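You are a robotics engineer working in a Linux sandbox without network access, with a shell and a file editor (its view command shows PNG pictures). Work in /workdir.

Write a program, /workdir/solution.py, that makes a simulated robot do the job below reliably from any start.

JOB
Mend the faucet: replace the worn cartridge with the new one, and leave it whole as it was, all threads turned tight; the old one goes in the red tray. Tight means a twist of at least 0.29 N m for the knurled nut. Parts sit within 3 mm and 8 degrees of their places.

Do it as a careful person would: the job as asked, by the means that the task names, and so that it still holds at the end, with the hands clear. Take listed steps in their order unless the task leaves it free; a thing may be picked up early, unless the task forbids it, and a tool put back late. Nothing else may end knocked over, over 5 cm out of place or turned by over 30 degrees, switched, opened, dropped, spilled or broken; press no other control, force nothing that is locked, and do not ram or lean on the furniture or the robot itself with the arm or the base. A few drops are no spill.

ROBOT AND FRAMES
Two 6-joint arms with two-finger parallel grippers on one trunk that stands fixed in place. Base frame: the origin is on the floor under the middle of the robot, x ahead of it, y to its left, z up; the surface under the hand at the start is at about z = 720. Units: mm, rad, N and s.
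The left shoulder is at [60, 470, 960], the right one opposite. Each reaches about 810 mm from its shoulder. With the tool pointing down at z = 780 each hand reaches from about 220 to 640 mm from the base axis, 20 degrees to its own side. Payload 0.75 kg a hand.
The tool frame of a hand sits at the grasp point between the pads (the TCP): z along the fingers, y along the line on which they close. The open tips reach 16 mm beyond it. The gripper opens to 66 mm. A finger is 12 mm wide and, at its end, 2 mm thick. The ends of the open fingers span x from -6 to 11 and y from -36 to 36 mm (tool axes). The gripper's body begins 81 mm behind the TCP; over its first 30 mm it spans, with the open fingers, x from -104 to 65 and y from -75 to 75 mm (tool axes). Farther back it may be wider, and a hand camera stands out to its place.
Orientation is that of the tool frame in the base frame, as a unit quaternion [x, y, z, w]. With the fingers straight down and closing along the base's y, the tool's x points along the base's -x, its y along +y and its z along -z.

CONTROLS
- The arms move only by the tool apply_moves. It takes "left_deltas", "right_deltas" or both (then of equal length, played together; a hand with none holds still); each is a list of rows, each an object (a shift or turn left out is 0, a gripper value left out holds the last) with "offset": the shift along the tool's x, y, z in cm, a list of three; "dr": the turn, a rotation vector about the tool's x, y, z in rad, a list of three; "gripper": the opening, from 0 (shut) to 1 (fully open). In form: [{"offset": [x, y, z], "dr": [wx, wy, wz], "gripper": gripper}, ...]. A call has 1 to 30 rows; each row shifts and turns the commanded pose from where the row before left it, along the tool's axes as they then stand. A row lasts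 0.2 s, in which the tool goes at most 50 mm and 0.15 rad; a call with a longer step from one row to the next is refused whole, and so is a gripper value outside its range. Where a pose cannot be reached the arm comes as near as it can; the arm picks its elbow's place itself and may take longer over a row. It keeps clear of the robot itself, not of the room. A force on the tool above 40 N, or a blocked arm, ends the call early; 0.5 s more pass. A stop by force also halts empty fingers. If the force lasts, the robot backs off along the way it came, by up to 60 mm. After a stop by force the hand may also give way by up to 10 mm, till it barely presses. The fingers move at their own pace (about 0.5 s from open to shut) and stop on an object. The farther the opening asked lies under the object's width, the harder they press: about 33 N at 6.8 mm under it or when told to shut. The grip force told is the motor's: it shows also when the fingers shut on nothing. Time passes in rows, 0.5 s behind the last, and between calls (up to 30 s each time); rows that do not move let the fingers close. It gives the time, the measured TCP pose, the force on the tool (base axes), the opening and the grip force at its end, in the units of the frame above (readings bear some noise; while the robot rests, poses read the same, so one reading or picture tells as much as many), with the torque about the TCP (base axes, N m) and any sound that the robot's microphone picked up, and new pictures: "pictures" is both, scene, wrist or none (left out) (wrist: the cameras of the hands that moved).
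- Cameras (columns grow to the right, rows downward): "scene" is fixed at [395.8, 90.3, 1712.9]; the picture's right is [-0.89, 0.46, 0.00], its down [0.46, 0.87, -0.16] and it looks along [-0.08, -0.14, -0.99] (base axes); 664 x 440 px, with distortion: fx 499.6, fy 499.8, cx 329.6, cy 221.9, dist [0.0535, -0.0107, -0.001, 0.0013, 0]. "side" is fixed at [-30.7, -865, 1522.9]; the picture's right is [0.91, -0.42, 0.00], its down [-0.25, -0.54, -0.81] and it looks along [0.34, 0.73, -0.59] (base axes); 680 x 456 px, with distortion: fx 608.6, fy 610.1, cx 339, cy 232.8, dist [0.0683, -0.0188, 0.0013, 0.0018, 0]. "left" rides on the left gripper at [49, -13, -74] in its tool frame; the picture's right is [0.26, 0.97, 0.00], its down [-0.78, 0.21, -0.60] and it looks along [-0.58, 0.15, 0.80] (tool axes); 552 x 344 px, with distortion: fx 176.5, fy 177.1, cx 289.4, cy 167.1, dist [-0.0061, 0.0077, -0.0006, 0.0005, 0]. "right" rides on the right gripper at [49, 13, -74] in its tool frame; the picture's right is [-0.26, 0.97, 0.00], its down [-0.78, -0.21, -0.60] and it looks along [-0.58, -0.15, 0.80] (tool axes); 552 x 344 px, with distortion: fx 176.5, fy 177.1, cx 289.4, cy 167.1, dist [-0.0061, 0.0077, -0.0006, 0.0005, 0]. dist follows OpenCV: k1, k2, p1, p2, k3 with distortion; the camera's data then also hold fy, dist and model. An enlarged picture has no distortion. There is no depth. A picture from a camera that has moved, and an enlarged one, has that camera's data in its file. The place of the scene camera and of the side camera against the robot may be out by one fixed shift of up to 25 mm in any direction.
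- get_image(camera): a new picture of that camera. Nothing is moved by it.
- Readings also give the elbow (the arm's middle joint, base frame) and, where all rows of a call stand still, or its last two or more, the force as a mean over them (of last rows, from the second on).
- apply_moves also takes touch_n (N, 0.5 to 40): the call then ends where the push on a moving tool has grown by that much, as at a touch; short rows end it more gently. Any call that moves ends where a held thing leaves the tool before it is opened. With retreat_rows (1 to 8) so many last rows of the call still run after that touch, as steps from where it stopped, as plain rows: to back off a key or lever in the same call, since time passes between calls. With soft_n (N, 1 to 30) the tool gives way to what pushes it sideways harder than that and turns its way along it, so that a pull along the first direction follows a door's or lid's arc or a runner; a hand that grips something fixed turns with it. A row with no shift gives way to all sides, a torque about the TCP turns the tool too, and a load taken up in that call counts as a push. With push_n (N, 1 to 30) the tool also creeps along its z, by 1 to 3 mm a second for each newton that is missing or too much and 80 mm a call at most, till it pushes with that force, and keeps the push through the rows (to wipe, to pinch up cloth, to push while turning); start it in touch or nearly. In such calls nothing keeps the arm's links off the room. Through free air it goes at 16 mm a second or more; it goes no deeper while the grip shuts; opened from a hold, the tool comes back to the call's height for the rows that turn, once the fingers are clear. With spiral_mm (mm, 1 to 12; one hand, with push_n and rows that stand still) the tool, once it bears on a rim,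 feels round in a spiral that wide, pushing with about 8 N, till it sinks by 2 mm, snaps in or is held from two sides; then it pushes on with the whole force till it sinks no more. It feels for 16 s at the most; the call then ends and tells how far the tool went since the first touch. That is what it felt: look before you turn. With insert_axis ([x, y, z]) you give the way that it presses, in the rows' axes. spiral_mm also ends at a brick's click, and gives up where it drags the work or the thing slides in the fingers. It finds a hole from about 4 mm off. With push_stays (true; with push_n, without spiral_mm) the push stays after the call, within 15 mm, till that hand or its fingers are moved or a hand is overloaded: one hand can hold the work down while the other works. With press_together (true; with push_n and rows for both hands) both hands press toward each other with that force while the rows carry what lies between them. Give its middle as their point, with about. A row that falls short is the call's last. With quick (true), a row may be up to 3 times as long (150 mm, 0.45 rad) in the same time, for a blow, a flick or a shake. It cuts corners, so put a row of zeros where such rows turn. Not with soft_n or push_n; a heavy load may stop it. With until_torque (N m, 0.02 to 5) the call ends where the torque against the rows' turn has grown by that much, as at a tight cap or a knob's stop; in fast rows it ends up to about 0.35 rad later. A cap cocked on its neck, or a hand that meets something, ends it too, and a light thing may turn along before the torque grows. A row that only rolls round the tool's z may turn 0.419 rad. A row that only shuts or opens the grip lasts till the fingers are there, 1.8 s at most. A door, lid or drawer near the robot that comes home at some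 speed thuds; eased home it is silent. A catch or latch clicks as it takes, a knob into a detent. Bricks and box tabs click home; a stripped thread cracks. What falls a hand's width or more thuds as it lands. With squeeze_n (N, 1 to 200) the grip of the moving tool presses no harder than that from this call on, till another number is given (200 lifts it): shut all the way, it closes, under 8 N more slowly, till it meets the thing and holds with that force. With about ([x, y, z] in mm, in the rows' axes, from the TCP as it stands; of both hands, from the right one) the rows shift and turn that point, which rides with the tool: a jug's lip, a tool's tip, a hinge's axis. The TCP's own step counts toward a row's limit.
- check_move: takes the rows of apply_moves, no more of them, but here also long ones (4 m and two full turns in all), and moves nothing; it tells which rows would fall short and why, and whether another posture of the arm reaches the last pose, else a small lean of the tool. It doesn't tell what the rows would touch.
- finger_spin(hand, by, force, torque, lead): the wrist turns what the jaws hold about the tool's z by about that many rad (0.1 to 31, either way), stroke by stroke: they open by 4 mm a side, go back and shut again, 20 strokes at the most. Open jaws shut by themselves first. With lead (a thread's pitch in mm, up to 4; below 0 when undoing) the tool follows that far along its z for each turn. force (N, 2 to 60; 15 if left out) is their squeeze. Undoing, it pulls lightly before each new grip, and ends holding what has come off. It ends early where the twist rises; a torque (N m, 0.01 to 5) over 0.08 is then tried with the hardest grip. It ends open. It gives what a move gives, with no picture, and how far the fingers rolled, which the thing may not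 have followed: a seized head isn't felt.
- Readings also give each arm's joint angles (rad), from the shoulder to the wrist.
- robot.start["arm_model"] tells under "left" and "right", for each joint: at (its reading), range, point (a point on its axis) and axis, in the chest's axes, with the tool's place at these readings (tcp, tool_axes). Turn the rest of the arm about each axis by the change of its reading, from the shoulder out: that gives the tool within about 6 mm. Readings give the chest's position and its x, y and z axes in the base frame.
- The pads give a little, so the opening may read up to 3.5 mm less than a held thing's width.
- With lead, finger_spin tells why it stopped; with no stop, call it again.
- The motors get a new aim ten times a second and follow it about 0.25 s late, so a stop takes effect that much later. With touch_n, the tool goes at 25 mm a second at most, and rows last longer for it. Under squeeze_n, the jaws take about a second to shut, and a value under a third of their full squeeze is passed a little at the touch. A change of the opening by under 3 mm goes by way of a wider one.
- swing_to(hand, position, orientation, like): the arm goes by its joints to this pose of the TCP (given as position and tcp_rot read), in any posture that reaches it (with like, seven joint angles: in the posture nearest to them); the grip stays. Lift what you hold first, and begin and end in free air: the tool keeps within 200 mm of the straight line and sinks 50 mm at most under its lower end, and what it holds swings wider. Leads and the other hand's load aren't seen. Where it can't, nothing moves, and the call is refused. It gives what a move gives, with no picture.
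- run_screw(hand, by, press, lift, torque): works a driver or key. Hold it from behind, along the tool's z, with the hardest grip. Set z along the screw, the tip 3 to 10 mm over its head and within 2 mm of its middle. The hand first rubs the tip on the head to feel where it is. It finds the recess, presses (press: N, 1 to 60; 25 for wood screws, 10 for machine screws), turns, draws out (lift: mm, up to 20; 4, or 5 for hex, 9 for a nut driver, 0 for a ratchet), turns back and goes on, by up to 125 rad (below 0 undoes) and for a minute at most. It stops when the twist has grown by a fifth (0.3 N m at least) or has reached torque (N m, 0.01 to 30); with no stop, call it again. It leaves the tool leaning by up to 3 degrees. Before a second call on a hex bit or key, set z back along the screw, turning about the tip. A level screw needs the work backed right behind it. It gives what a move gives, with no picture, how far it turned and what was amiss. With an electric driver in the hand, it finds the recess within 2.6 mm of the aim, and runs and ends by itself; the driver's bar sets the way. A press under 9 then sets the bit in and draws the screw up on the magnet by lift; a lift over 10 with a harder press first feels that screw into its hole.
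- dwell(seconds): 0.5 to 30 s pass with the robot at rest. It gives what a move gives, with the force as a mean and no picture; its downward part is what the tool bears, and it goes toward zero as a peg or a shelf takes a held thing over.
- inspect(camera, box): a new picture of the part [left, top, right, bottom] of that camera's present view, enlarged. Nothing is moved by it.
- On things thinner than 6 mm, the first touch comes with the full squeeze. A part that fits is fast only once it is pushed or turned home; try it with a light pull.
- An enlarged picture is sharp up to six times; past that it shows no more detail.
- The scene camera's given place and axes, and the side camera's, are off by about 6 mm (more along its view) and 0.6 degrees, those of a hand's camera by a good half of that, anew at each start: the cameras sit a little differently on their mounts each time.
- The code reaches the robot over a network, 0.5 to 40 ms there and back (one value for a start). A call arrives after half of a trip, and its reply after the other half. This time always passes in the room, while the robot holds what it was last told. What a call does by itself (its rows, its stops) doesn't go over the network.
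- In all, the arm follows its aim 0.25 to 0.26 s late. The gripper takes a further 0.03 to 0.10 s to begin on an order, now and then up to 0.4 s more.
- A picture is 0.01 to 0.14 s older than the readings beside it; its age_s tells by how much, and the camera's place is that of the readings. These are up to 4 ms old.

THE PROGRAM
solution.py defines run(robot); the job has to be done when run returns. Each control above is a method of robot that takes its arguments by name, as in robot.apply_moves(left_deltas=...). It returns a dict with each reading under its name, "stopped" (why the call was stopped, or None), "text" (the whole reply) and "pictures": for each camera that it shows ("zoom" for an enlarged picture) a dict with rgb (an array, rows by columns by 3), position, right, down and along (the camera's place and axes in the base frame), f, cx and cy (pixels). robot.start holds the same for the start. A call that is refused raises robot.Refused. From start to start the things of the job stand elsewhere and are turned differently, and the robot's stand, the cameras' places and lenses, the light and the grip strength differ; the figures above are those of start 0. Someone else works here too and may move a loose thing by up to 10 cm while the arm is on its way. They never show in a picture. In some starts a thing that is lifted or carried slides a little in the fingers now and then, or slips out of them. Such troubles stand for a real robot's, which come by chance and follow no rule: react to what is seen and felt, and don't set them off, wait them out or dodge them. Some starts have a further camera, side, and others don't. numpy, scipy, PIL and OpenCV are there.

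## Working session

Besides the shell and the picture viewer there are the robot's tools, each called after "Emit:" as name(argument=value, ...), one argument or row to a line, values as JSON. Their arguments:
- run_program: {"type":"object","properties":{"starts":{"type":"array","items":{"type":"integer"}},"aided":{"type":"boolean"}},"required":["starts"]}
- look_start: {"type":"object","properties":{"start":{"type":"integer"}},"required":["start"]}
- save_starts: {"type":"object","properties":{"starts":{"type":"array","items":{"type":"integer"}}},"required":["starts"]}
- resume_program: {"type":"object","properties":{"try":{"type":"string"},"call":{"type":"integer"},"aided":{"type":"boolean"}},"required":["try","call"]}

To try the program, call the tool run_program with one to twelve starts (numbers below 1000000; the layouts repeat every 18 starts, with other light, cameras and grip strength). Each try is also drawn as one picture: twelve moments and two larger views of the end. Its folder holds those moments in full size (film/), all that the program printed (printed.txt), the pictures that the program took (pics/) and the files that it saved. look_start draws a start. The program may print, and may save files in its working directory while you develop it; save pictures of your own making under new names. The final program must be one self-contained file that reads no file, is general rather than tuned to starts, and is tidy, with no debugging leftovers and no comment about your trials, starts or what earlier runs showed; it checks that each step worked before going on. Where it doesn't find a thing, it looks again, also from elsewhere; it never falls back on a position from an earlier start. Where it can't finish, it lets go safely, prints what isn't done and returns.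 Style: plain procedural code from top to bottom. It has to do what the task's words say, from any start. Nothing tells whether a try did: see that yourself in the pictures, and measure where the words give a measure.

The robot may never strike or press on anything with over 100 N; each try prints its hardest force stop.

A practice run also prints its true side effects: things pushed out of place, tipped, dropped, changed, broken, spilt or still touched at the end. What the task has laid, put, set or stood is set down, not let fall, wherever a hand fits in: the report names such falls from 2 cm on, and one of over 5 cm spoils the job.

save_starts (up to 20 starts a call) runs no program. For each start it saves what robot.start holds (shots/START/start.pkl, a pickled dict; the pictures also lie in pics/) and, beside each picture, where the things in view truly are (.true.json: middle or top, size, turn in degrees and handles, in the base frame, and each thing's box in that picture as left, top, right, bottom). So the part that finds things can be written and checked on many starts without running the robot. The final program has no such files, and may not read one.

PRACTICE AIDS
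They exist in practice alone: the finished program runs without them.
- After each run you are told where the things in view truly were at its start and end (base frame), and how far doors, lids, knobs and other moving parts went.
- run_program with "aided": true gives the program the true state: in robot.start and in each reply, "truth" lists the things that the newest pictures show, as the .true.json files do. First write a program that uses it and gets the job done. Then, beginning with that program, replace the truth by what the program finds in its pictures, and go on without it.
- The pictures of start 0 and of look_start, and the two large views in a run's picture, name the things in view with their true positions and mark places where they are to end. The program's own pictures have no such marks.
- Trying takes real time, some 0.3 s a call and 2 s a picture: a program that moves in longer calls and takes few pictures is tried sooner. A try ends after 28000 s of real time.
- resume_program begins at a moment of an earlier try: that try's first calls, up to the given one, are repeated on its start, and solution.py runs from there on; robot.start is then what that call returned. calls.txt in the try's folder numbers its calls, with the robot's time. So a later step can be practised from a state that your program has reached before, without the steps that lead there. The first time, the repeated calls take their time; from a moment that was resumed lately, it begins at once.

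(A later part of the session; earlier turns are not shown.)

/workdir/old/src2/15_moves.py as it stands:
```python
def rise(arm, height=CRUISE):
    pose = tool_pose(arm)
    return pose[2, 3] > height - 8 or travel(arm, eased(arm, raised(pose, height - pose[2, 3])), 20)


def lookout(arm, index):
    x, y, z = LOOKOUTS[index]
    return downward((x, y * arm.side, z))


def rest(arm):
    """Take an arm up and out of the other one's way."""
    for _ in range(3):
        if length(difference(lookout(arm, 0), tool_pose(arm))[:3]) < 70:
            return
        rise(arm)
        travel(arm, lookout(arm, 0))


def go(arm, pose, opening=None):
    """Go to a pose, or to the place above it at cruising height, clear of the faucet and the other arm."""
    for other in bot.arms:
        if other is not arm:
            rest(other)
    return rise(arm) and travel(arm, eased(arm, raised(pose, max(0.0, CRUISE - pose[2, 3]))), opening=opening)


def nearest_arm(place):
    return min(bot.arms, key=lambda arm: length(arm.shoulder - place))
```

```bash
cd /workdir && ls && wc -l src/*.py && cat src/00_head.py src/10_arm.py src/15_moves.py
```

```text
build.py
c1.py
c2.py
c3.py
c4.py
c5.py
c6.py
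c7.py
c8.py
d1.py
d2.py
d3.py
d4.py
d5.py
dev.py
ed.py
exp1.py
exp2.py
exp3.py
exp4.py
exp5.py
exp_base.py
kin.py
lab.py
lagplot.py
layouts.py
lg.sh
m1.py
m2.py
m3.py
mont.py
old
pics
plot.py
runs
s1.py
s2.py
s3.py
shapes.py
shots
solution.py
src
start0
t1.py
v
zs.py
   87 src/00_head.py
  255 src/10_arm.py
   32 src/15_moves.py
   91 src/20_shapes.py
  194 src/30_vision.py
   61 src/40_survey.py
  104 src/45_calibrate.py
  107 src/50_seeing.py
  183 src/55_handling.py
  176 src/60_job.py
   21 src/dbg.py
 1311 total
"""Replace the cartridge of a faucet, guided by the hand cameras.

Lengths are in mm and angles in rad. A pose is a 4 x 4 matrix.
"""
from types import SimpleNamespace

import cv2
import numpy as np
from scipy import ndimage
from scipy.optimize import least_squares
from scipy.spatial import ConvexHull
from scipy.spatial.transform import Rotation

TABLE = 720.0
UP = np.array([0.0, 0.0, 1.0])
DEG = np.pi / 180

bot = SimpleNamespace()


class Mishap(Exception):
    """A step did not work."""


# ---------------------------------------------------------------- geometry

def turn(vector):
    return Rotation.from_rotvec(vector).as_matrix()


def turn_vector(matrix):
    return Rotation.from_matrix(matrix).as_rotvec()


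def frame(place=(0, 0, 0), axes=np.eye(3)):
    pose = np.eye(4)
    pose[:3, :3] = axes
    pose[:3, 3] = place
    return pose


def upright(place, yaw=0.0):
    return frame(place, turn(UP * yaw))


def downward(place, yaw=0.0):
    """A tool pose with the fingers down and the camera facing along yaw."""
    return frame(place, turn(UP * yaw) @ np.diag([-1.0, 1.0, -1.0]))


def raised(pose, height):
    return frame(UP * height) @ pose


def inverse(pose):
    return frame(-pose[:3, :3].T @ pose[:3, 3], pose[:3, :3].T)


def carry(pose, points):
    return np.asarray(points, float) @ pose[:3, :3].T + pose[:3, 3]


def difference(pose, other):
    """The shift and the turn, in base axes, that lead from other to pose."""
    return np.r_[pose[:3, 3] - other[:3, 3], turn_vector(pose[:3, :3] @ other[:3, :3].T)]


def yaw_of(pose):
    return np.arctan2(-pose[0, 1], pose[1, 1])


def tilt_of(pose):
    return np.arccos(np.clip(pose[2, 2], -1, 1))


def wrap(angle):
    return (angle + np.pi) % (2 * np.pi) - np.pi


def length(vectors):
    return np.linalg.norm(vectors, axis=-1)


def unit(vectors):
    return vectors / (length(vectors)[..., None] + 1e-12)


# -------------------------------------------------------------------- arms
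# The joints are soft and have friction. A joint's lag is its reading minus its aim; it
# only follows the aim once the lag has reached one end of its play.

JOINTS = [0, 1, 3, 4, 5, 6]
SHOULDER_STIFFNESS = 110e3
LEAST_ELBOW = 0.37
CRUISE = TABLE + 202
LOOKOUTS = [(350, 320, 1070), (520, 300, 1060), (440, 120, 1060), (270, 110, 1060)]


def make_arm(name):
    model = bot.reply['arm_model'][name]
    chest = np.array(bot.reply['chest position'], float)
    tool = frame(chest + model['tcp'], Rotation.from_matrix(np.array(model['tool_axes']).T).as_matrix())
    points = np.array(model['point'], float)[JOINTS] + chest
    axes = unit(np.array(model['axis'], float)[JOINTS])
    points[5], axes[5] = tool[:3, 3], tool[:3, 2] * np.sign(axes[5] @ tool[:3, 2])
    return SimpleNamespace(
        name=name, side=1 if name == 'left' else -1, points=points, axes=axes, tool=tool,
        zero=np.array(model['at'])[JOINTS], roll_limit=model['range'][6][1], shoulder=points[1],
        span=length(points[2] - points[1]) + length(points[4] - points[2]),
        wrist=carry(inverse(tool), points[4]), offsets=np.zeros(6), fix=np.eye(4), part=None)


def chain(arm, joints, tip=np.eye(4)):
    """The pose of a frame on the tool at these joint angles by the maker's model, and its Jacobian."""
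    pose, axes, points = np.eye(4), [], []
    for axis, point, step in zip(arm.axes, arm.points, turn(arm.axes * (joints - arm.zero)[:, None])):
        axes.append(pose[:3, :3] @ axis)
        points.append(carry(pose, point))
        pose = pose @ frame(point - step @ point, step)
    pose = pose @ arm.tool @ tip
    return pose, np.c_[np.cross(axes, pose[:3, 3] - np.array(points)), axes].T


def heading(arm, place):
    return np.arctan2(place[1] - arm.shoulder[1], place[0] - arm.shoulder[0])


def solve(arm, pose, joints=None):
    """The model's joint angles for a tool pose, with the elbow up."""
    if joints is None:
        out = heading(arm, carry(pose, arm.wrist))
        joints = np.array([-arm.side * out, 0.6, 1.3, 0.0, 1.2, -arm.side * wrap(out - yaw_of(pose))])
    for _ in range(60):
        now, jacobian = chain(arm, joints)
        step = np.linalg.lstsq(jacobian, difference(pose, now), rcond=None)[0]
        joints = joints + step / max(1.0, np.abs(step).max() / 0.25)
        if np.abs(step).max() < 1e-5:
            break
    return joints


def tool_pose(arm, joints=None):
    """Where the fingers truly are at these joint readings."""
    return chain(arm, (arm.joints if joints is None else joints) + arm.offsets)[0] @ arm.fix


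def joints_for(arm, pose, near=None):
    return solve(arm, pose @ inverse(arm.fix), None if near is None else near + arm.offsets) - arm.offsets


def slack(arm, pose):
    """How far the arm is from being stretched at this pose."""
    return arm.span - length(carry(pose @ inverse(arm.fix), arm.wrist) - arm.shoulder)


def eased(arm, pose, least=20.0):
    """The pose, leant outward as far as it takes to leave the arm some slack."""
    axis = unit(np.cross(pose[:3, 3] - arm.shoulder, UP))
    for _ in range(200):
        if slack(arm, pose) >= least:
            return pose
        pose = frame(pose[:3, 3], turn(axis * 0.25 * DEG) @ pose[:3, :3])
    raise Mishap(f'the {arm.name} arm does not reach that far')


def play(arm):
    """The lags at which the joints follow their aims forward and back."""
    return np.array([-2, 1, -2, -3, -4, -3]) / 1000, np.array([2, 7 + 0.07 * arm.out, 16, 3, 4, 3]) / 1000


def lag_for(arm, lag, step, least):
    """The lag at which the joints that are to make this step have overcome their friction."""
    forward, back = play(arm)
    return np.where(step > least, np.minimum(lag, forward), np.where(step < -least, np.maximum(lag, back), lag))


def strain(arm):
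    """How hard the tool pulls upward at the least; below zero, how hard it presses down."""
    lag, (forward, back) = (arm.joints - arm.aim)[1], play(arm)
    return (lag - np.clip(lag, forward[1] - 0.006, back[1] + 0.008)) * SHOULDER_STIFFNESS / arm.out


def take_readings(reply):
    """Note the joint angles, made finer by the tool's position."""
    bot.reply = reply
    bot.sounds += reply.get('heard') or ''
    for arm in bot.arms:
        joints, place = np.array(reply[arm.name + '_joint angles'])[JOINTS], np.array(reply[arm.name + '_position'])
        pose, jacobian = chain(arm, joints)
        rates = jacobian[:3]
        arm.joints = joints + rates.T @ np.linalg.solve(rates @ rates.T + 150 ** 2 * np.eye(3), place - pose[:3, 3])
        arm.out = length((place - arm.shoulder)[:2])
        arm.width = reply[arm.name + '_width']


def send(arm, aims, opening=None, **options):
    """Lead the arm's aim through a list of joint angles; tell why it stopped, if it did."""
    path = [arm.aim]
    for aim in aims:
        aim = aim + max(0.0, LEAST_ELBOW - aim[2]) * np.array([0, -0.5, 1, 0, -0.5, 0])
        rolling = np.abs(aim - path[-1])[:5].max() < 1e-3
        step = difference(chain(arm, aim)[0], chain(arm, path[-1])[0])
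        count = int(max(length(step[:3]) / 45, length(step[3:]) / (0.3 if rolling else 0.135))) + 1
        path += list(np.linspace(path[-1], aim, count + 1)[1:])
    for first in range(0, len(path) - 1, 30):
        poses = [chain(arm, aim)[0] for aim in path[first:first + 31]]
        steps = [inverse(before) @ after for before, after in zip(poses, poses[1:])]
        rows = [{'offset': (step[:3, 3] / 10).round(6).tolist(), 'dr': turn_vector(step[:3, :3]).round(7).tolist()}
                for step in steps]
        if opening is not None:
            rows[0]['gripper'] = float(np.clip(opening / 66, 0, 1))
        before = (arm.joints, arm.aim)  #DBG
        take_readings(bot.robot.apply_moves(**{arm.name + '_deltas': rows}, **options))
        arm.aim, stopped = path[first + len(rows)], bot.reply['stopped']
        trace(arm, rows, opening, options, before)  #DBG
        if stopped:
            set_aim(arm, arm.joints - np.mean(play(arm), axis=0))
        if arm.part and (arm.width < arm.part.width / 2 or 'left the tool' in (stopped or '')):
            part, arm.part = arm.part, None
            part.pose = tool_pose(arm) @ arm.held
            raise Mishap(f'the {part.name} slipped out of the fingers')
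        if stopped:
            return stopped
    return None


def set_aim(arm, aim):
    """The aim cannot be read, and rows only change it; this sets it outright."""
    pose, arm.aim = chain(arm, aim)[0], aim
    try:
        take_readings(bot.robot.swing_to(
            hand=arm.name, position=pose[:3, 3].tolist(), like=np.insert(aim, 2, 0.0).tolist(),
            orientation=Rotation.from_matrix(pose[:3, :3]).as_quat().tolist()))
        note('      set_aim', bot.reply['t'], ((arm.joints - arm.aim) * 1e3).round().astype(int), bot.reply['stopped'] or '', bot.reply.get('heard') or '')  #DBG
    except bot.robot.Refused as refusal:
        print(f'The {arm.name} arm keeps its aim: {refusal}')


def set_fingers(arm, opening):
    send(arm, [arm.aim], opening)


def relax(arm):
    """Stop pressing and pulling."""
    send(arm, [arm.joints - np.mean(play(arm), axis=0)])


def roll(arm, angle, step=0.25, **options):
    """Turn the last joint, clockwise as seen from above."""
    end = arm.aim - np.eye(6)[5] * arm.side * angle
    return send(arm, np.linspace(arm.aim, end, int(abs(angle) / step) + 2)[1:], **options)


def travel(arm, pose, pace=32.0, opening=None):
    """Move the tool along a straight line through free air."""
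    for pace in (pace, pace / 2, pace / 4):
        start, origin = arm.joints, tool_pose(arm)
        change = joints_for(arm, pose) - start
        way = pose[:3, 3] - origin[:3, 3]
        angle = abs(change[0] - change[5]) + abs(change[3]) + abs(change[[1, 2, 4]].sum())
        count = int(max(length(way) / pace, angle / 0.11, abs(change[2]) / 0.1)) + 3
        least = min(slack(arm, origin), slack(arm, pose)) - 0.5
        shares = np.cumsum(np.r_[0.5, np.ones(count - 3), 0.6, 0.3, 0.1])
        joints, lag, aims = start, arm.joints - arm.aim, []
        for share in shares / shares[-1]:
            guess = start + share * change
            between = frame(origin[:3, 3] + share * way, tool_pose(arm, guess)[:3, :3])
            step = joints_for(arm, eased(arm, between, least), guess) - joints
            joints, lag = joints + step, lag_for(arm, lag, step, 0.0005)
            aims += [joints - lag] if aims else [start - lag, joints - lag]
        if not send(arm, aims, opening):
            note('      travel', difference(pose, tool_pose(arm)) * [1, 1, 1, 57, 57, 57])  #DBG
            return
    raise Mishap(f'the {arm.name} arm is blocked')


def foot(arm):
    """The point to steer by, in the tool frame: the foot of the held part, or else the grasp point."""
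    return frame(arm.held[:3, 3]) if arm.part else np.eye(4)


def error_to(arm, pose):
    return difference(pose @ foot(arm), tool_pose(arm) @ foot(arm))


def nudge(arm, pose, rise):
    """One small step that changes the height by rise and steers the rest toward the pose.

    The shoulder makes the change of height, so that its lag tells what resists."""
    error = error_to(arm, pose)
    jacobian = chain(arm, arm.joints + arm.offsets, arm.fix @ foot(arm))[1]
    ways = np.eye(6)[:, [0, 1, 4, 5]]
    ways[2, 1] = 0.5
    step = ways @ np.linalg.solve(jacobian[[0, 1, 2, 5]] @ ways, [0.7 * error[0], 0.7 * error[1], rise, 0.7 * error[5]])
    tilt = (error - jacobian @ step)[3:5]
    righting = np.linalg.solve(jacobian, np.r_[0, 0, 0, 0.5 * unit(tilt) * max(0, length(tilt) - 0.008), 0])
    step += righting / max(1.0, np.abs(righting).max() / 0.02)
    step /= max(1.0, np.abs(step).max() / 0.04)
    forward, back = play(arm)
    spare = np.array([0.008, 1.0, 0.2, 0.012, 0.02, 0.03])
    lag = np.clip(arm.joints - arm.aim, forward - spare, back + spare)
    ready = lag_for(arm, lag, -rise * np.eye(6)[1], 0)
    start = arm.joints - (ready if abs(ready[1] - lag[1]) > 0.009 else lag)
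    note('      nudge', error * [1, 1, 1, 57, 57, 57], 'rise', rise, 'step', (step * 1e3).round(1), 'strain', strain(arm))  #DBG
    bot.step = step  #DBG
    aims = np.linspace(start, start + step, int(abs(rise) / 2) + 2)
    send(arm, aims if np.abs(start - arm.aim).max() > 0.01 else aims[1:])


def settle(arm, pose, across=1.0, height=50.0, tries=6):
    """Nudge the tool to the pose in free air."""
    for _ in range(tries):
        error = error_to(arm, pose)
        if length(error[:2]) < across and abs(error[2]) < height and length(error[3:]) < 0.018 + across / 150:
            break
        nudge(arm, pose, np.clip(0.5 * error[2], -2.5, 2.5) * (abs(error[2]) > height))
    note('      settled', error_to(arm, pose) * [1, 1, 1, 57, 57, 57], _)  #DBG


def creep(arm, pose, force, pace=3.0):
    """Go up or down to the pose in short steps; return what is left of the way when this force resists.

    A force above zero is a pull, on a way up; one below zero is a push, on a way down."""
    way = np.sign(force)
    for _ in range(70):
        left = way * error_to(arm, pose)[2]
        if left < 1.0 or strain(arm) / force > 1:
            break
        nudge(arm, pose, way * min(pace, left + 0.5))
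    note('      crept', error_to(arm, pose) * [1, 1, 1, 57, 57, 57], 'strain', strain(arm))  #DBG
    return left


def wiggle(arm, radius, twist):
    """Circle and twist the wrist's aim, so that a lightly pressed part finds its way."""
    rates = chain(arm, arm.joints + arm.offsets)[1][[0, 1, 5], 3:]
    rows = np.arange(1, 31)
    swell = np.interp(rows, [0, 3, 25, 30], [0, 0.6, 1, 0])
    shifts = swell * np.array([radius * np.cos(0.65 * rows), radius * np.sin(0.65 * rows), twist * np.sin(0.4 * rows)])
    send(arm, arm.aim + np.c_[np.zeros((30, 3)), np.linalg.solve(rates, shifts).T])


def rise(arm):
    pose = tool_pose(arm)
    if pose[2, 3] < CRUISE - 8:
        travel(arm, eased(arm, raised(pose, CRUISE - pose[2, 3])), 20)


def lookout(arm, index):
    x, y, z = LOOKOUTS[index]
    return downward((x, y * arm.side, z))


def rest(arm):
    """Take an arm up and out of the other one's way."""
    if length(difference(lookout(arm, 0), tool_pose(arm))[:3]) > 70:
        rise(arm)
        travel(arm, lookout(arm, 0))


def go(arm, pose, opening=None):
    """Go to a pose, or to the place above it at cruising height, clear of the faucet and the other arm."""
    for other in bot.arms:
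        if other is not arm:
            rest(other)
    rise(arm)
    travel(arm, eased(arm, raised(pose, max(0.0, CRUISE - pose[2, 3]))), opening=opening)
    set_aim(arm, arm.aim)


def nearest_arm(place):
    return min(bot.arms, key=lambda arm: length(arm.shoulder - place))
```

```bash
cd /workdir && cat src/20_shapes.py src/30_vision.py
```

```text
# ------------------------------------------------------------------- shapes
# A shape is a list of convex pieces. A piece's look tells how its colour differs
# from what lies outside its outline; a piece with no look only hides things.

ANY, DARK, BLUE, RED = range(4)
CONTRASTS = np.array([[0, 0, 0], [-1, -1, -1], [-1, 0, 1], [1, -1, 0]], np.float32)


def piece(corners, look=ANY):
    corners = np.array(corners, float)
    faces = None
    if np.linalg.matrix_rank(corners - corners[0], 1e-3) == 3:
        faces = np.unique(ConvexHull(corners).equations.round(4), axis=0)
    return SimpleNamespace(corners=corners, faces=faces, look=look)


def round_piece(profile, look=ANY, middle=(0, 0)):
    """A body of revolution from (radius, height) pairs; one pair makes a disc."""
    angles = np.arange(48) * np.pi / 24
    return piece([(middle[0] + radius * np.cos(angle), middle[1] + radius * np.sin(angle), height)
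                  for radius, height in profile for angle in angles], look)


def block(xs, ys, zs, look=ANY):
    return piece([(x, y, z) for x in xs for y in ys for z in zs], look)


def fingers(width, margin=0.0, reach=62.0):
    """Both fingers in the tool frame, from their tips back as far as reach."""
    shape = [piece([(3.0 + sign * (4.9 + margin + 0.195 * back), side * (width / 2 + out), 16.7 - back)
                    for back in (-margin, reach) for sign in (-1, 1)
                    for out in (-margin / 2, 1.7 + margin + 0.436 * back)], DARK) for side in (-1, 1)]
    return shape + [block((-20, 9 + margin + 0.2 * reach), (-90, 90), (15.7 - reach, 17.7 - reach), None)]


def placed(shape, pose):
    return [piece(carry(pose, part.corners), part.look) for part in shape]


def tube(radius, bottom, top, bore):
    return [round_piece([(radius, bottom), (radius, top)]), round_piece([(radius, top)]), round_piece([(bore, top)])]


def faucet_shape():
    """Plate, flange, body, washer, spout and collar. The spout points along y, the notch against x."""
    return [block((-65, 65), (-75, 75), (4.4, 12.4), DARK), round_piece([(28, 17.1)]),
            round_piece([(24, 13), (24, 85)], None), round_piece([(24.85, 85.2), (24.85, 86)], DARK),
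            piece([(x, y, z + rise) for x in (-14, 14) for y, z in ((20, 55), (190, 85)) for rise in (-16, 16)], None),
            round_piece([(20, 86), (20, 100.4)], None), round_piece([(20, 100.4)]), round_piece([(18.35, 100.4)])]


def cartridge_shape():
    return [round_piece([(17.5, 0), (17.5, 35.2)]), round_piece([(17.5, 23.7)]), round_piece([(17.5, 35.2)]),
            round_piece([(12, 35.2), (12, 50.9)], None), round_piece([(12, 50.9)]),
            block((-4.3, 4.3), (-4.3, 4.3), (50, 76)), block((-20, -16), (-2.6, 2.6), (25.7, 35.2))]


def dome_shape():
    return [round_piece([(24.5, 0), (24.5, 34.6), (23.8, 36), (20, 38), (12.1, 39.7)]), round_piece([(12.1, 39.7)])]


def handle_shape():
    """Hub, lever and the two coloured dots."""
    dot = round_piece([(1, 28.8)]).corners * [3.77, 6.13, 1]
    return [round_piece([(21.3, 0), (21.3, 21.9), (20.25, 24.9), (19.3, 26.4)]),
            piece([(side * half, y, z + rise) for side in (-1, 1) for rise in (-0.8, 0.8)
                   for half, y, z in ((8.5, 17, 22.3), (8.05, 83.4, 34.7))]),
            piece(dot + [3.86, -3.5, 0], RED), piece(dot + [-3.86, -3.5, 0], BLUE)]


def make_part(name, shape, width, grip, top, seat, rim, facings=(0,), droop=0.0):
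    """grip, top: heights of the grasp point and of the gripped face's end above the part's foot.
    seat, rim: heights of its foot on the faucet when home and when it first meets its counterpart.
    facings: the yaws, in degrees, at which the fingers can hold it, the best first; a round part has one."""
    return SimpleNamespace(name=name, shape=shape, width=width, grip=grip, top=top, rim=rim, facings=facings,
                           seat=frame(UP * seat, turn([-droop, 0, 0])), pose=None)


def make_things():
    square = (0, 90, -90, 180)
    bot.faucet = SimpleNamespace(name='faucet', shape=faucet_shape(), pose=None)
    bot.handle = make_part('handle', handle_shape(), 42.5, 22, 22, 125.5, 142, (90, -90), 3 * DEG)
    bot.dome = make_part('dome', dome_shape(), 48.5, 29, 35, 86, 118)
    bot.nut = make_part('nut', tube(22.5, 0.5, 27.8, 13.45), 44.5, 23, 28, 89.8, 100.4)
    bot.ring = make_part('ring', tube(17.43, 0, 12.07, 12.94), 34, 21, 12, 102, 117)
    bot.worn = make_part('worn cartridge', cartridge_shape(), 8.3, 73, 76, 66, 100.4, square)
    bot.new = make_part('new cartridge', cartridge_shape(), 8.3, 73, 76, 66, 100.4, square)
    bot.stack = [bot.worn, bot.ring, bot.nut, bot.dome, bot.handle]
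    bot.parts = bot.stack + [bot.new]


# ------------------------------------------------ fitting shapes to pictures

WIDE_BOX = (6, 0, 546, 280)
WORK_BOX = (110, 0, 470, 224)
FINGER_BOX = (130, 40, 450, 240)


def look(arm, box=WORK_BOX):
    """A new picture with the best known poses of the camera and of the fingers that block its sight."""
    reply = bot.robot.inspect(camera=arm.name, box=[int(side) for side in box])
    picture = reply['pictures']['zoom']
    arm.joints = solve(arm, camera_pose(picture) @ inverse(arm.given_mount), arm.joints)
    tool = tool_pose(arm)
    view = SimpleNamespace(
        image=np.asarray(picture['rgb'], np.float32), focal=picture['f'], arm=arm, joints=arm.joints,
        centre=np.array([picture['cx'], picture['cy']]), tool=tool, pose=tool @ arm.mount,
        screens=[(fingers(arm.width, 1.2), tool)], maps=None)
    trace_view(view, reply)  #DBG
    return view


def box_round(arm, place, radius):
    """The part of the hand camera's picture that holds a ball."""
    lens = bot.robot.start['pictures'][arm.name]
    size = np.array(lens['rgb'].shape[1::-1])
    seen = carry(inverse(tool_pose(arm) @ arm.mount), place)
    middle = np.array([lens['cx'], lens['cy']]) + lens['f'] * seen[:2] / seen[2]
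    half = size / size[1] * np.clip(lens['f'] * radius * length(seen) / seen[2] ** 2, 35, 150)
    middle = np.clip(middle, half, size - half)
    return np.r_[middle - half, middle + half]


def camera_pose(picture):
    axes = np.array([picture['right'], picture['down'], picture['along']]).T
    return frame(picture['position'], Rotation.from_matrix(axes).as_matrix())


def project(view, points):
    seen = carry(inverse(view.pose), points)
    return view.centre + view.focal * seen[..., :2] / np.maximum(seen[..., 2:], 1.0)


def within(view, pixels, border=3):
    size = np.array(view.image.shape[1::-1])
    return ((pixels >= border) & (pixels <= size - 1 - border)).all(-1)


def sample(image, pixels):
    pixels = pixels.astype(np.float32)
    return cv2.remap(image, pixels[..., 0], pixels[..., 1], cv2.INTER_LINEAR, borderMode=cv2.BORDER_REPLICATE)


def hidden(points, eye, screens):
    """Which points have a solid piece of these posed shapes between them and the eye."""
    result = np.zeros(len(points), bool)
    for shape, pose in screens:
        start = carry(inverse(pose), points)
        ray = carry(inverse(pose), eye) - start
        for faces in [part.faces for part in shape if part.faces is not None]:
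            rate = ray @ faces[:, :3].T + 1e-9
            crossing = -(start @ faces[:, :3].T + faces[:, 3] + 0.25) / rate
            enters = np.where(rate < 0, crossing, 0).max(1)
            leaves = np.where(rate > 0, crossing, 1).min(1)
            result |= enters < leaves
    return result


def outline(view, shape, pose, screens=(), spacing=4.0):
    """Visible points on the pieces' outlines, with their outward normals in the picture."""
    points, normals, owners = [np.zeros((0, 3))], [np.zeros((0, 2))], []
    for index, part in enumerate(shape):
        if part.look is None:
            continue
        pixels = project(view, carry(pose, part.corners)).clip(-2000, 2500)
        loop = cv2.convexHull(pixels.astype(np.float32), returnPoints=False)[:, 0]
        loop = np.r_[loop, loop[0]]
        sides = np.diff(pixels[loop], axis=0)
        run = np.r_[0, np.cumsum(length(sides))]
        marks = np.arange(spacing / 2, run[-1], spacing)
        side = np.searchsorted(run, marks) - 1
        share = ((marks - run[side]) / length(sides)[side])[:, None]
        points.append(part.corners[loop[side]] * (1 - share) + part.corners[loop[side + 1]] * share)
        normals.append(unit(sides[side])[:, ::-1] * [1, -1])
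        owners += [index] * len(marks)
    points, normals, owners = np.concatenate(points), np.concatenate(normals), np.array(owners, int)
    placed = carry(pose, points)
    seen = within(view, project(view, placed))
    seen[seen] = ~hidden(placed[seen], view.pose[:3, 3], [(shape, pose), *view.screens, *screens])
    looks = np.array([part.look or 0 for part in shape])[owners[seen]]
    return SimpleNamespace(points=points[seen], normals=normals[seen], looks=looks, owners=owners[seen])


def edge_strength(slope, brightness):
    """From 0 to 1: how clear an edge this change of colour per pixel is."""
    grey = slope.mean(-1)
    size = np.sqrt(grey ** 2 + 1.5 * ((slope - grey[..., None]) ** 2).sum(-1)) / np.sqrt(brightness + 25)
    return size ** 2 / (size ** 2 + 0.3 ** 2)


def edge_maps(view):
    """Blurred edge strength by look, direction, row and column, at half size."""
    if view.maps is None:
        small = cv2.pyrDown(view.image)
        brightness = cv2.blur(small.mean(-1), (5, 5))
        across, down = [cv2.Sobel(small, -1, *order, scale=0.1) for order in ((1, 0), (0, 1))]
        view.maps = np.zeros((len(CONTRASTS), 16) + brightness.shape, np.float32)
        for index in range(8):
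            slope = across * np.float32(np.cos(index * np.pi / 8)) + down * np.float32(np.sin(index * np.pi / 8))
            aligned = (slope ** 2).sum(-1) / ((across ** 2 + down ** 2).sum(-1) + 1e-3)
            strength = edge_strength(slope, brightness) * aligned ** 3
            for look, contrast in enumerate(CONTRASTS):
                for half, sign in enumerate((1, -1)):
                    fitting = strength * (sign * (slope @ contrast) <= 0)
                    view.maps[look, index + 8 * half] = cv2.GaussianBlur(fitting, (0, 0), 0.9)
    return view.maps


def scan(view, shape, pose, shifts, screens=()):
    """How well the shape's outline meets edges at each of these shifts from the pose."""
    edge = outline(view, shape, pose, screens, 5.0)
    pick = slice(None, None, len(edge.points) // 160 + 1)
    pixels = project(view, carry(pose, edge.points[pick]) + shifts[:, None])
    inside = within(view, pixels)
    cells = np.rint(pixels * inside[..., None] / 2).astype(int)
    directions = np.rint(np.arctan2(*edge.normals[pick].T[::-1]) * 8 / np.pi).astype(int) % 16
    found = edge_maps(view)[edge.looks[pick], directions, cells[..., 1], cells[..., 0]]
    return (found * inside).sum(1) / (inside.shape[1] + 10)


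def find_edges(view, edge, pose, reach):
    """The edge pixels within reach of the outline, along its normals, and their strengths."""
    pixels = project(view, carry(pose, edge.points))
    steps = np.arange(-reach - 3, reach + 3.1, 0.5)
    lines = pixels[:, None] + steps[:, None] * edge.normals[:, None]
    along = edge.normals[:, None, ::-1] * [1, -1]
    colours = sum(sample(view.image, lines + along * shift) for shift in (-1.3, 0, 1.3)) / 3
    slope = 2 * ndimage.gaussian_filter1d(colours, 1.6, axis=1, order=1)
    strength = edge_strength(slope, colours.mean((1, 2))[:, None])
    before, here, after = strength[:, :-2], strength[:, 1:-1], strength[:, 2:]
    fitting = (slope[:, 1:-1] * CONTRASTS[edge.looks][:, None]).sum(-1) <= 0
    peaks = here * ((here >= before) & (here > after) & fitting & (np.abs(steps[1:-1]) <= reach))
    best = np.arange(len(pixels)), (peaks * np.exp(-0.7 * (steps[1:-1] / reach) ** 2)).argmax(1)
    bend = np.minimum(before[best] - 2 * here[best] + after[best], -1e-9)
    offset = steps[1:-1][best[1]] + 0.25 * np.clip((before[best] - after[best]) / bend, -1, 1)
    return pixels + offset[:, None] * edge.normals, peaks[best]


def refine(view, shape, pose, prior, doubt, screens=(), reaches=(7, 5, 3, 2)):
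    """Fit a pose to the edges. doubt: how far it may shift and turn from prior, in prior's axes."""
    axes = np.kron(np.eye(2), prior[:3, :3].T) / np.asarray(doubt)[:, None]
    for reach in reaches:
        edge = outline(view, shape, pose, screens)
        if len(edge.points) < 12:
            return SimpleNamespace(pose=pose, quality=0.0)
        targets, strength = find_edges(view, edge, pose, reach)
        for _ in range(4):
            placed = carry(pose, edge.points)
            seen = carry(inverse(view.pose), placed)
            miss = ((targets - project(view, placed)) * edge.normals).sum(1)
            plane = np.c_[edge.normals, -(edge.normals * seen[:, :2]).sum(1) / seen[:, 2]]
            plane = view.focal / seen[:, 2:] * plane @ view.pose[:3, :3].T
            rates = np.c_[plane, np.cross(placed - pose[:3, 3], plane)]
            weight = strength / (1 + (miss / (0.25 * reach)) ** 2)
            certainty = rates.T * weight @ rates
            step = np.linalg.solve(certainty + axes.T @ axes,
                                   rates.T * weight @ miss + axes.T @ axes @ difference(prior, pose))
            pose = frame(pose[:3, 3] + step[:3], turn(step[3:]) @ pose[:3, :3])
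    hits = np.minimum(1, 2 * strength) * np.exp(-0.5 * miss ** 2)
    return SimpleNamespace(pose=pose, quality=hits.sum() / (len(hits) + 5), certainty=certainty, edge=edge,
                           targets=targets, strength=strength, miss=miss,  #DBG
                           hits=hits)


def grid(spans, step):
    """Shifts that fill a box of these half sizes."""
    lines = [np.arange(-(span // step), span // step + 1) * step for span in spans]
    return np.stack(np.meshgrid(*lines), -1).reshape(-1, len(spans))


def fit(view, shape, guesses, spans, doubt, screens=(), tries=3):
    """Search around the guessed poses, refine the likeliest places and return the best fit."""
    step = max(0.8, 3.0 * length(guesses[0][:3, 3] - view.pose[:3, 3]) / view.focal)
    shifts = grid(spans, step)
    scores = np.array([scan(view, shape, guess, shifts, screens) for guess in guesses])
    results = []
    for _ in range(tries):
        index, cell = np.unravel_index(scores.argmax(), scores.shape)
        if scores[index, cell] < 0:
            break
        scores[index, length(shifts - shifts[cell]) < 3.1 * step] = -1
        results.append(refine(view, shape, frame(shifts[cell]) @ guesses[index], guesses[index], doubt, screens))
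    return max(results, key=lambda result: result.quality)
```

```bash
cd /workdir && cat src/40_survey.py src/45_calibrate.py src/50_seeing.py
```

```text
# ---------------------------------------------------------- the table from above

CELL = 3.0
CELLS = np.stack(np.meshgrid(np.arange(160, 720, CELL), np.arange(-660, 660, CELL), indexing='ij'), -1)


def from_above(view, height):
    """The picture laid onto a level plane: the cells' colours and which of them it shows."""
    pixels = project(view, np.dstack([CELLS, np.full(CELLS.shape[:2], TABLE + height)]))
    clear = np.ones(view.image.shape[:2], np.float32)
    held = placed(view.arm.part.shape, view.arm.held) if view.arm.part else []
    for part in fingers(view.arm.width, 2.0, 78.0)[:2] + held:
        corners = project(view, carry(view.tool, part.corners)).astype(np.int32)
        cv2.fillConvexPoly(clear, cv2.convexHull(corners), 0)
    near = length(CELLS - view.pose[:2, 3]) < 1.1 * (view.pose[2, 3] - TABLE)
    shown = near & within(view, pixels) & (sample(cv2.erode(clear, np.ones((13, 13))), pixels) > 0.99)
    return cv2.GaussianBlur(sample(view.image, pixels), (0, 0), 0.7) + 4, shown


def plate_coloured(colours, wood):
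    red, green, blue = np.moveaxis(colours, -1, 0)
    return (red < 0.7 * wood[0]) & (blue > 0.9 * red) & (green < 0.58 * (red + blue))


def red_coloured(colours, wood):
    return (colours[..., 0] > 1.8 * colours[..., 1]) & (colours[..., 1] < 1.4 * colours[..., 2])


def blue_coloured(colours, wood):
    tint = colours / wood
    return ndimage.binary_closing(tint[..., 2] > 1.85 * tint[..., 0], iterations=2)


def patches(view, coloured, height, area):
    """The places of the patches of a colour that have about this area, the likeliest first."""
    colours, shown = from_above(view, height)
    mask = ndimage.binary_opening(coloured(colours, np.median(colours[shown], axis=0)) & shown)
    labels, count = ndimage.label(mask)
    found = []
    for label in range(1, count + 1):
        middle, size, _ = cv2.minAreaRect(CELLS[labels == label].astype(np.float32))
        miss = np.abs(np.log((np.array(size) + CELL) / np.sqrt(area))).max()
        if miss < 0.65:
            found.append((miss, middle))
    return [np.r_[middle, TABLE] for _, middle in sorted(found)]


def map_table(view):
    """Note which of the cells in view are bare table."""
    colours, shown = from_above(view, 0)
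    logs = np.log(colours)
    slope = np.hypot(*np.gradient(logs, axis=(0, 1))).max(-1)
    smooth = shown & (slope < np.clip(4 * np.median(slope[shown]), 0.035, 0.06))
    inner = smooth & (length(CELLS - view.pose[:2, 3]) < 250) & (CELLS[..., 0] > 240) & (np.abs(CELLS[..., 1]) < 500)
    if inner.any():
        change = logs - np.median(logs[inner], axis=0)
        wooden = (np.ptp(change, axis=-1) < 0.2) & (np.abs(change.mean(-1)) < 0.35)
        other = ndimage.binary_opening(shown & ~(smooth & wooden), np.ones((2, 2)))
        bot.bare[shown] = ~other[shown]


# ----------------------------------------------- getting to know the arms and the faucet

def start_up(robot):
    """Take both arms to their lookouts and find each camera's place against its own fingers."""
    bot.robot, bot.reply, bot.sounds = robot, robot.start, ''
    bot.arms = [make_arm('right'), make_arm('left')]
    bot.bare = np.zeros(CELLS.shape[:2], bool)
    take_readings(robot.start)
    make_things()
    for arm in bot.arms:
        tool = frame(robot.start[arm.name + '_position'], chain(arm, arm.joints)[0][:3, :3])
        arm.mount = arm.given_mount = inverse(tool) @ camera_pose(robot.start['pictures'][arm.name])
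        arm.aim = arm.joints - np.mean(play(arm), axis=0)
    for arm in bot.arms:
        travel(arm, lookout(arm, 0))
        mounts = []
        for opening in (30, 48, 66):
            set_fingers(arm, opening)
            view = look(arm, FINGER_BOX)
            view.screens = []
            found = fit(view, fingers(arm.width, 0.0, 38.0), [view.tool], (10, 10, 10), [3, 3, 3] + [0.001] * 3)
            mounts.append(inverse(found.pose) @ view.pose)
            note('mount', arm.name, found.quality, (mounts[-1] - arm.mount)[:3, 3])  #DBG
        arm.mount = frame(np.median(mounts, axis=0)[:3, 3], mounts[1][:3, :3])


def whole_faucet():
    return sum([placed(part.shape, part.seat) for part in bot.stack[-2:]], bot.faucet.shape)


def vantage(arm, place, lean, yaw, height):
    """A pose in which the fingers point at a faucet at this place, leant further where the reach asks for it."""
    out = heading(arm, place)
    while True:
        pose = upright(place + UP * 100, out) @ frame(axes=turn([0, -lean, 0])) @ downward(UP * height / np.cos(lean), yaw)
        if slack(arm, pose) > 25 or lean > 40 * DEG:
            return pose
        lean += DEG


def sight_faucet(view, place, yaw, span):
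    """Fit the faucet, within span of a place, to a picture whose camera pose may be far off."""
    shape, doubt, yaws = whole_faucet(), [30, 30, 30, 0.05, 0.05, 0.1], [yaw]
    if yaw is None:
        guesses = [upright(place, each * DEG) for each in range(0, 180, 5)]
        yaws = yaw_of(fit(view, shape[:1], guesses, (50, 50, 0), doubt).pose) + np.arange(4) * np.pi / 2
    results = []
    for each in yaws:
        guesses = [upright(place, each + change * span / 400) for change in (0, -1, 1)]
        plate = fit(view, shape[:1], guesses, (span, span, span), doubt, [(shape[1:], guesses[0])])
        guesses = [plate.pose @ frame(axes=turn(tilt * DEG)) for tilt in grid((span / 4.5, span / 4.5, 0), 2.0)]
        results.append(fit(view, shape, guesses, (4, 4, 0), doubt))
        note('   plate', plate.quality, told(plate.pose)); trace_fit('faucet', view, results[-1])  #DBG
    return max(results, key=lambda result: result.quality)


def calibrate(sightings, view, found):
    """Add a sighting; fit the joints' offsets, the hands' seats and the faucet's place to all of them."""
    noise = np.linalg.inv(found.certainty + 1e-6 * np.eye(6)) + np.diag([0.04] * 3 + [2e-6] * 3)
    sightings.append((view, inverse(view.tool) @ found.pose, np.linalg.cholesky(np.linalg.inv(noise)).T))
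    spread = np.array([0.04] * 6 + [1.5, 1.5, 3.0] + [0.01] * 3)

    def misses(values):
        bot.faucet.pose = upright((*found.pose[:2, 3] + values[:2], TABLE), yaw_of(found.pose) + values[2] / 100)
        for arm, own in zip(bot.arms, values[3:].reshape(2, 12) * spread):
            arm.offsets, arm.fix = own[:6], frame(own[6:9], turn(own[9:]))
        return np.concatenate([weight @ difference(tool_pose(each.arm, each.joints) @ seen, bot.faucet.pose)
                               for each, seen, weight in sightings] + [values[3:]])

    values = least_squares(misses, np.zeros(27), diff_step=None, max_nfev=8).x
    note('  calibrated', length(misses(values)[:-24].reshape(-1, 6)), told(bot.faucet.pose), view.arm.offsets / DEG, view.arm.fix[:3, 3], turn_vector(view.arm.fix[:3, :3]) / DEG)  #DBG
    return length(misses(values)[:-24].reshape(-1, 6)).max()


def study_faucet(place):
    """Look at a likely faucet from several sides with both hands; tell whether the sightings agree."""
    worker = nearest_arm(place)
    helper = next(arm for arm in bot.arms if arm is not worker)
    distant = [(0, 0.0, 210), (20, 0.8, 190), (20, -0.8, 140)]
    close = [(0, -2.1, 125), (0, 2.1, 115), (0, 0.0, 105)]
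    sightings, yaw = [], None
    for arm, tour in ((worker, distant[:1]), (helper, distant), (worker, distant[1:] + close)):
        for lean, facing, height in tour:
            go(arm, vantage(arm, place, lean * DEG, facing, height))
            view = look(arm)
            found = sight_faucet(view, place, yaw, max(10, 40 - 14 * sum(each[0].arm is arm for each in sightings)))
            if found.quality > 0.62 and calibrate(sightings, view, found) > 15 or not sightings:
                return False
            place, yaw = bot.faucet.pose[:3, 3], yaw_of(bot.faucet.pose)
    for part in bot.stack:
        part.pose = bot.faucet.pose @ part.seat
    return len(sightings) >= 7 and sum(each[0].arm is helper for each in sightings) >= 2


def search(name, coloured, height, area, confirm, arms=None):
    """Look over the table from one lookout after another, until confirm accepts a patch of this colour."""
    for index in list(range(len(LOOKOUTS))) * 2:
        for arm in arms or bot.arms:
            go(arm, lookout(arm, index))
            if any(confirm(place) for place in patches(look(arm, WIDE_BOX), coloured, height, area)[:2]):
                return
    raise Mishap(f'the {name} was not found')


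# ------------------------------------------------------------ keeping track of things

def level(pose, height=0.0):
    """The upright pose that shares with this one the point at a height on its axis."""
    return upright(carry(pose, UP * height) - UP * height, yaw_of(pose))


def screens_for(view, thing):
    """The solids that may hide a thing in a picture."""
    arm = view.arm
    screens = [(other.shape, other.pose) for other in [bot.faucet] + bot.stack if other not in (thing, arm.part)]
    return screens + ([(arm.part.shape, view.tool @ arm.held)] if arm.part not in (None, thing) else [])


def see(view, thing, spans=(4, 4, 3), yaws=(0,)):
    """Renew the pose of the faucet or of a standing part; tell whether the picture shows it there."""
    guesses = [level(thing.pose) @ upright((0, 0, 0), yaw * DEG) for yaw in yaws]
    tilt = 0.05 if thing is bot.handle else 0.005
    found = fit(view, thing.shape, guesses, spans, [50, 50, 5, tilt, tilt, 0.3], screens_for(view, thing))
    trace_fit(thing.name, view, found, guesses, spans, screens_for(view, thing))  #DBG
    if found.quality < 0.45:
        return False
    if thing is bot.faucet:
        for part in bot.stack:
            part.pose = found.pose @ inverse(thing.pose) @ part.pose
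    thing.pose = found.pose
    return True


def see_faucet(view):
    if not (see(view, bot.faucet) or see(view, bot.faucet, (20, 20, 0), range(-15, 16, 3))):
        raise Mishap('the faucet is no longer where it was')


def see_on_faucet(view, part):
    """Measure the topmost part; return its pose on the faucet."""
    see_faucet(view)
    if not see(view, part, (3, 3, 6)):
        raise Mishap(f'the {part.name} does not sit on the faucet')
    note('   ON', part.name, told(inverse(bot.faucet.pose) @ part.pose))  #DBG
    return inverse(bot.faucet.pose) @ part.pose


def see_held(view):
    """Renew the pose of a part in the fingers, where it can slide and pivot."""
    arm = view.arm
    shape = placed(arm.part.shape, arm.held)
    guesses = [view.tool @ frame(axes=turn([0, pivot * DEG, 0])) for pivot in (0, -4, 4, -8, 8)]
    found = fit(view, shape, guesses, (4, 4, 5), [5, 0.3, 5, 0.005, 0.1, 0.03], screens_for(view, arm.part))
    note('    held', view.number, arm.part.name, 'q', found.quality, difference(inverse(view.tool) @ found.pose, np.eye(4)) * [1, 1, 1, 57, 57, 57]); trace_fit(arm.part.name, view, SimpleNamespace(**{**vars(found), 'pose': found.pose @ arm.held, 'edge': SimpleNamespace(**{**vars(found.edge), 'points': carry(inverse(arm.held), found.edge.points)})}), [view.tool @ arm.held], 'held', screens_for(view, arm.part))  #DBG
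    if found.quality > 0.45:
        arm.held = inverse(view.tool) @ found.pose @ arm.held
    return found.quality > 0.45


def see_lug(view, part):
    """Turn a cartridge's pose by quarter turns so that its lug lies where the picture shows it."""
    poses = [part.pose @ upright((0, 0, 0), quarter * np.pi / 2) for quarter in range(4)]
    scores = []
    for pose in poses:
        edge = outline(view, part.shape[-1:], pose, [(part.shape[:-1], pose)], 1.5)
        scores.append(find_edges(view, edge, pose, 2)[1].sum() / (len(edge.points) + 3) if len(edge.points) else 0)
    part.pose = poses[np.argmax(scores)]
    note('    lug', np.array(scores) * 10, told(part.pose))  #DBG
    return max(scores) > sorted(scores)[-2] + 0.1


def look_down(arm, place, radius, height=CRUISE):
    """Go above a place and take a picture of what lies round it."""
    go(arm, downward((*place[:2], height), heading(arm, place)))
    return look(arm, box_round(arm, place, radius))


def find_faucet(arm):
    for span, height in ((6, CRUISE), (25, CRUISE + 50), (110, CRUISE + 120)):
        view = look_down(arm, bot.faucet.pose[:3, 3] + UP * 50, 100 + span, height)
        if see(view, bot.faucet, (span, span, 2), range(-(span // 20) * 6, span // 20 * 6 + 1, 6)):
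            return view
    raise Mishap('the faucet is out of sight')


def sight_part(arm, part, place, span):
    """Tell whether a part stands on the table within span of a place, and renew its pose if so."""
    known, part.pose = part.pose, upright((*place[:2], TABLE))
    yaws = {1: [0], 2: range(0, 360, 6), 4: range(0, 90, 15)}[len(part.facings)]
    if (see(look_down(arm, part.pose[:3, 3] + UP * 20, 50 + span + 50 * (part is bot.handle), CRUISE + span), part, (span, span, 0), yaws)):
        view = look_down(arm, part.pose[:3, 3] + UP * 30, 45 + 50 * (part is bot.handle))
        if see(view, part, (3, 3, 6), yaws) and (len(part.facings) < 4 or see_lug(view, part)):
            return True
    part.pose = known
    return False


def find_part(part):
    """Renew the pose of a part, wherever it has got to."""
    if part in bot.stack:
        arm = nearest_arm(part.pose[:3, 3])
        if not see(find_faucet(arm), part, (3, 3, 5)):
            raise Mishap(f'the {part.name} is not on the faucet')
        return
    if part.pose is not None:
        place = part.pose[:3, 3]
        if any(sight_part(nearest_arm(place), part, place, span) for span in (15, 115)):
            return
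    search(part.name, blue_coloured, 40, 38 * 38, lambda place: sight_part(nearest_arm(place), part, place, 25))
```

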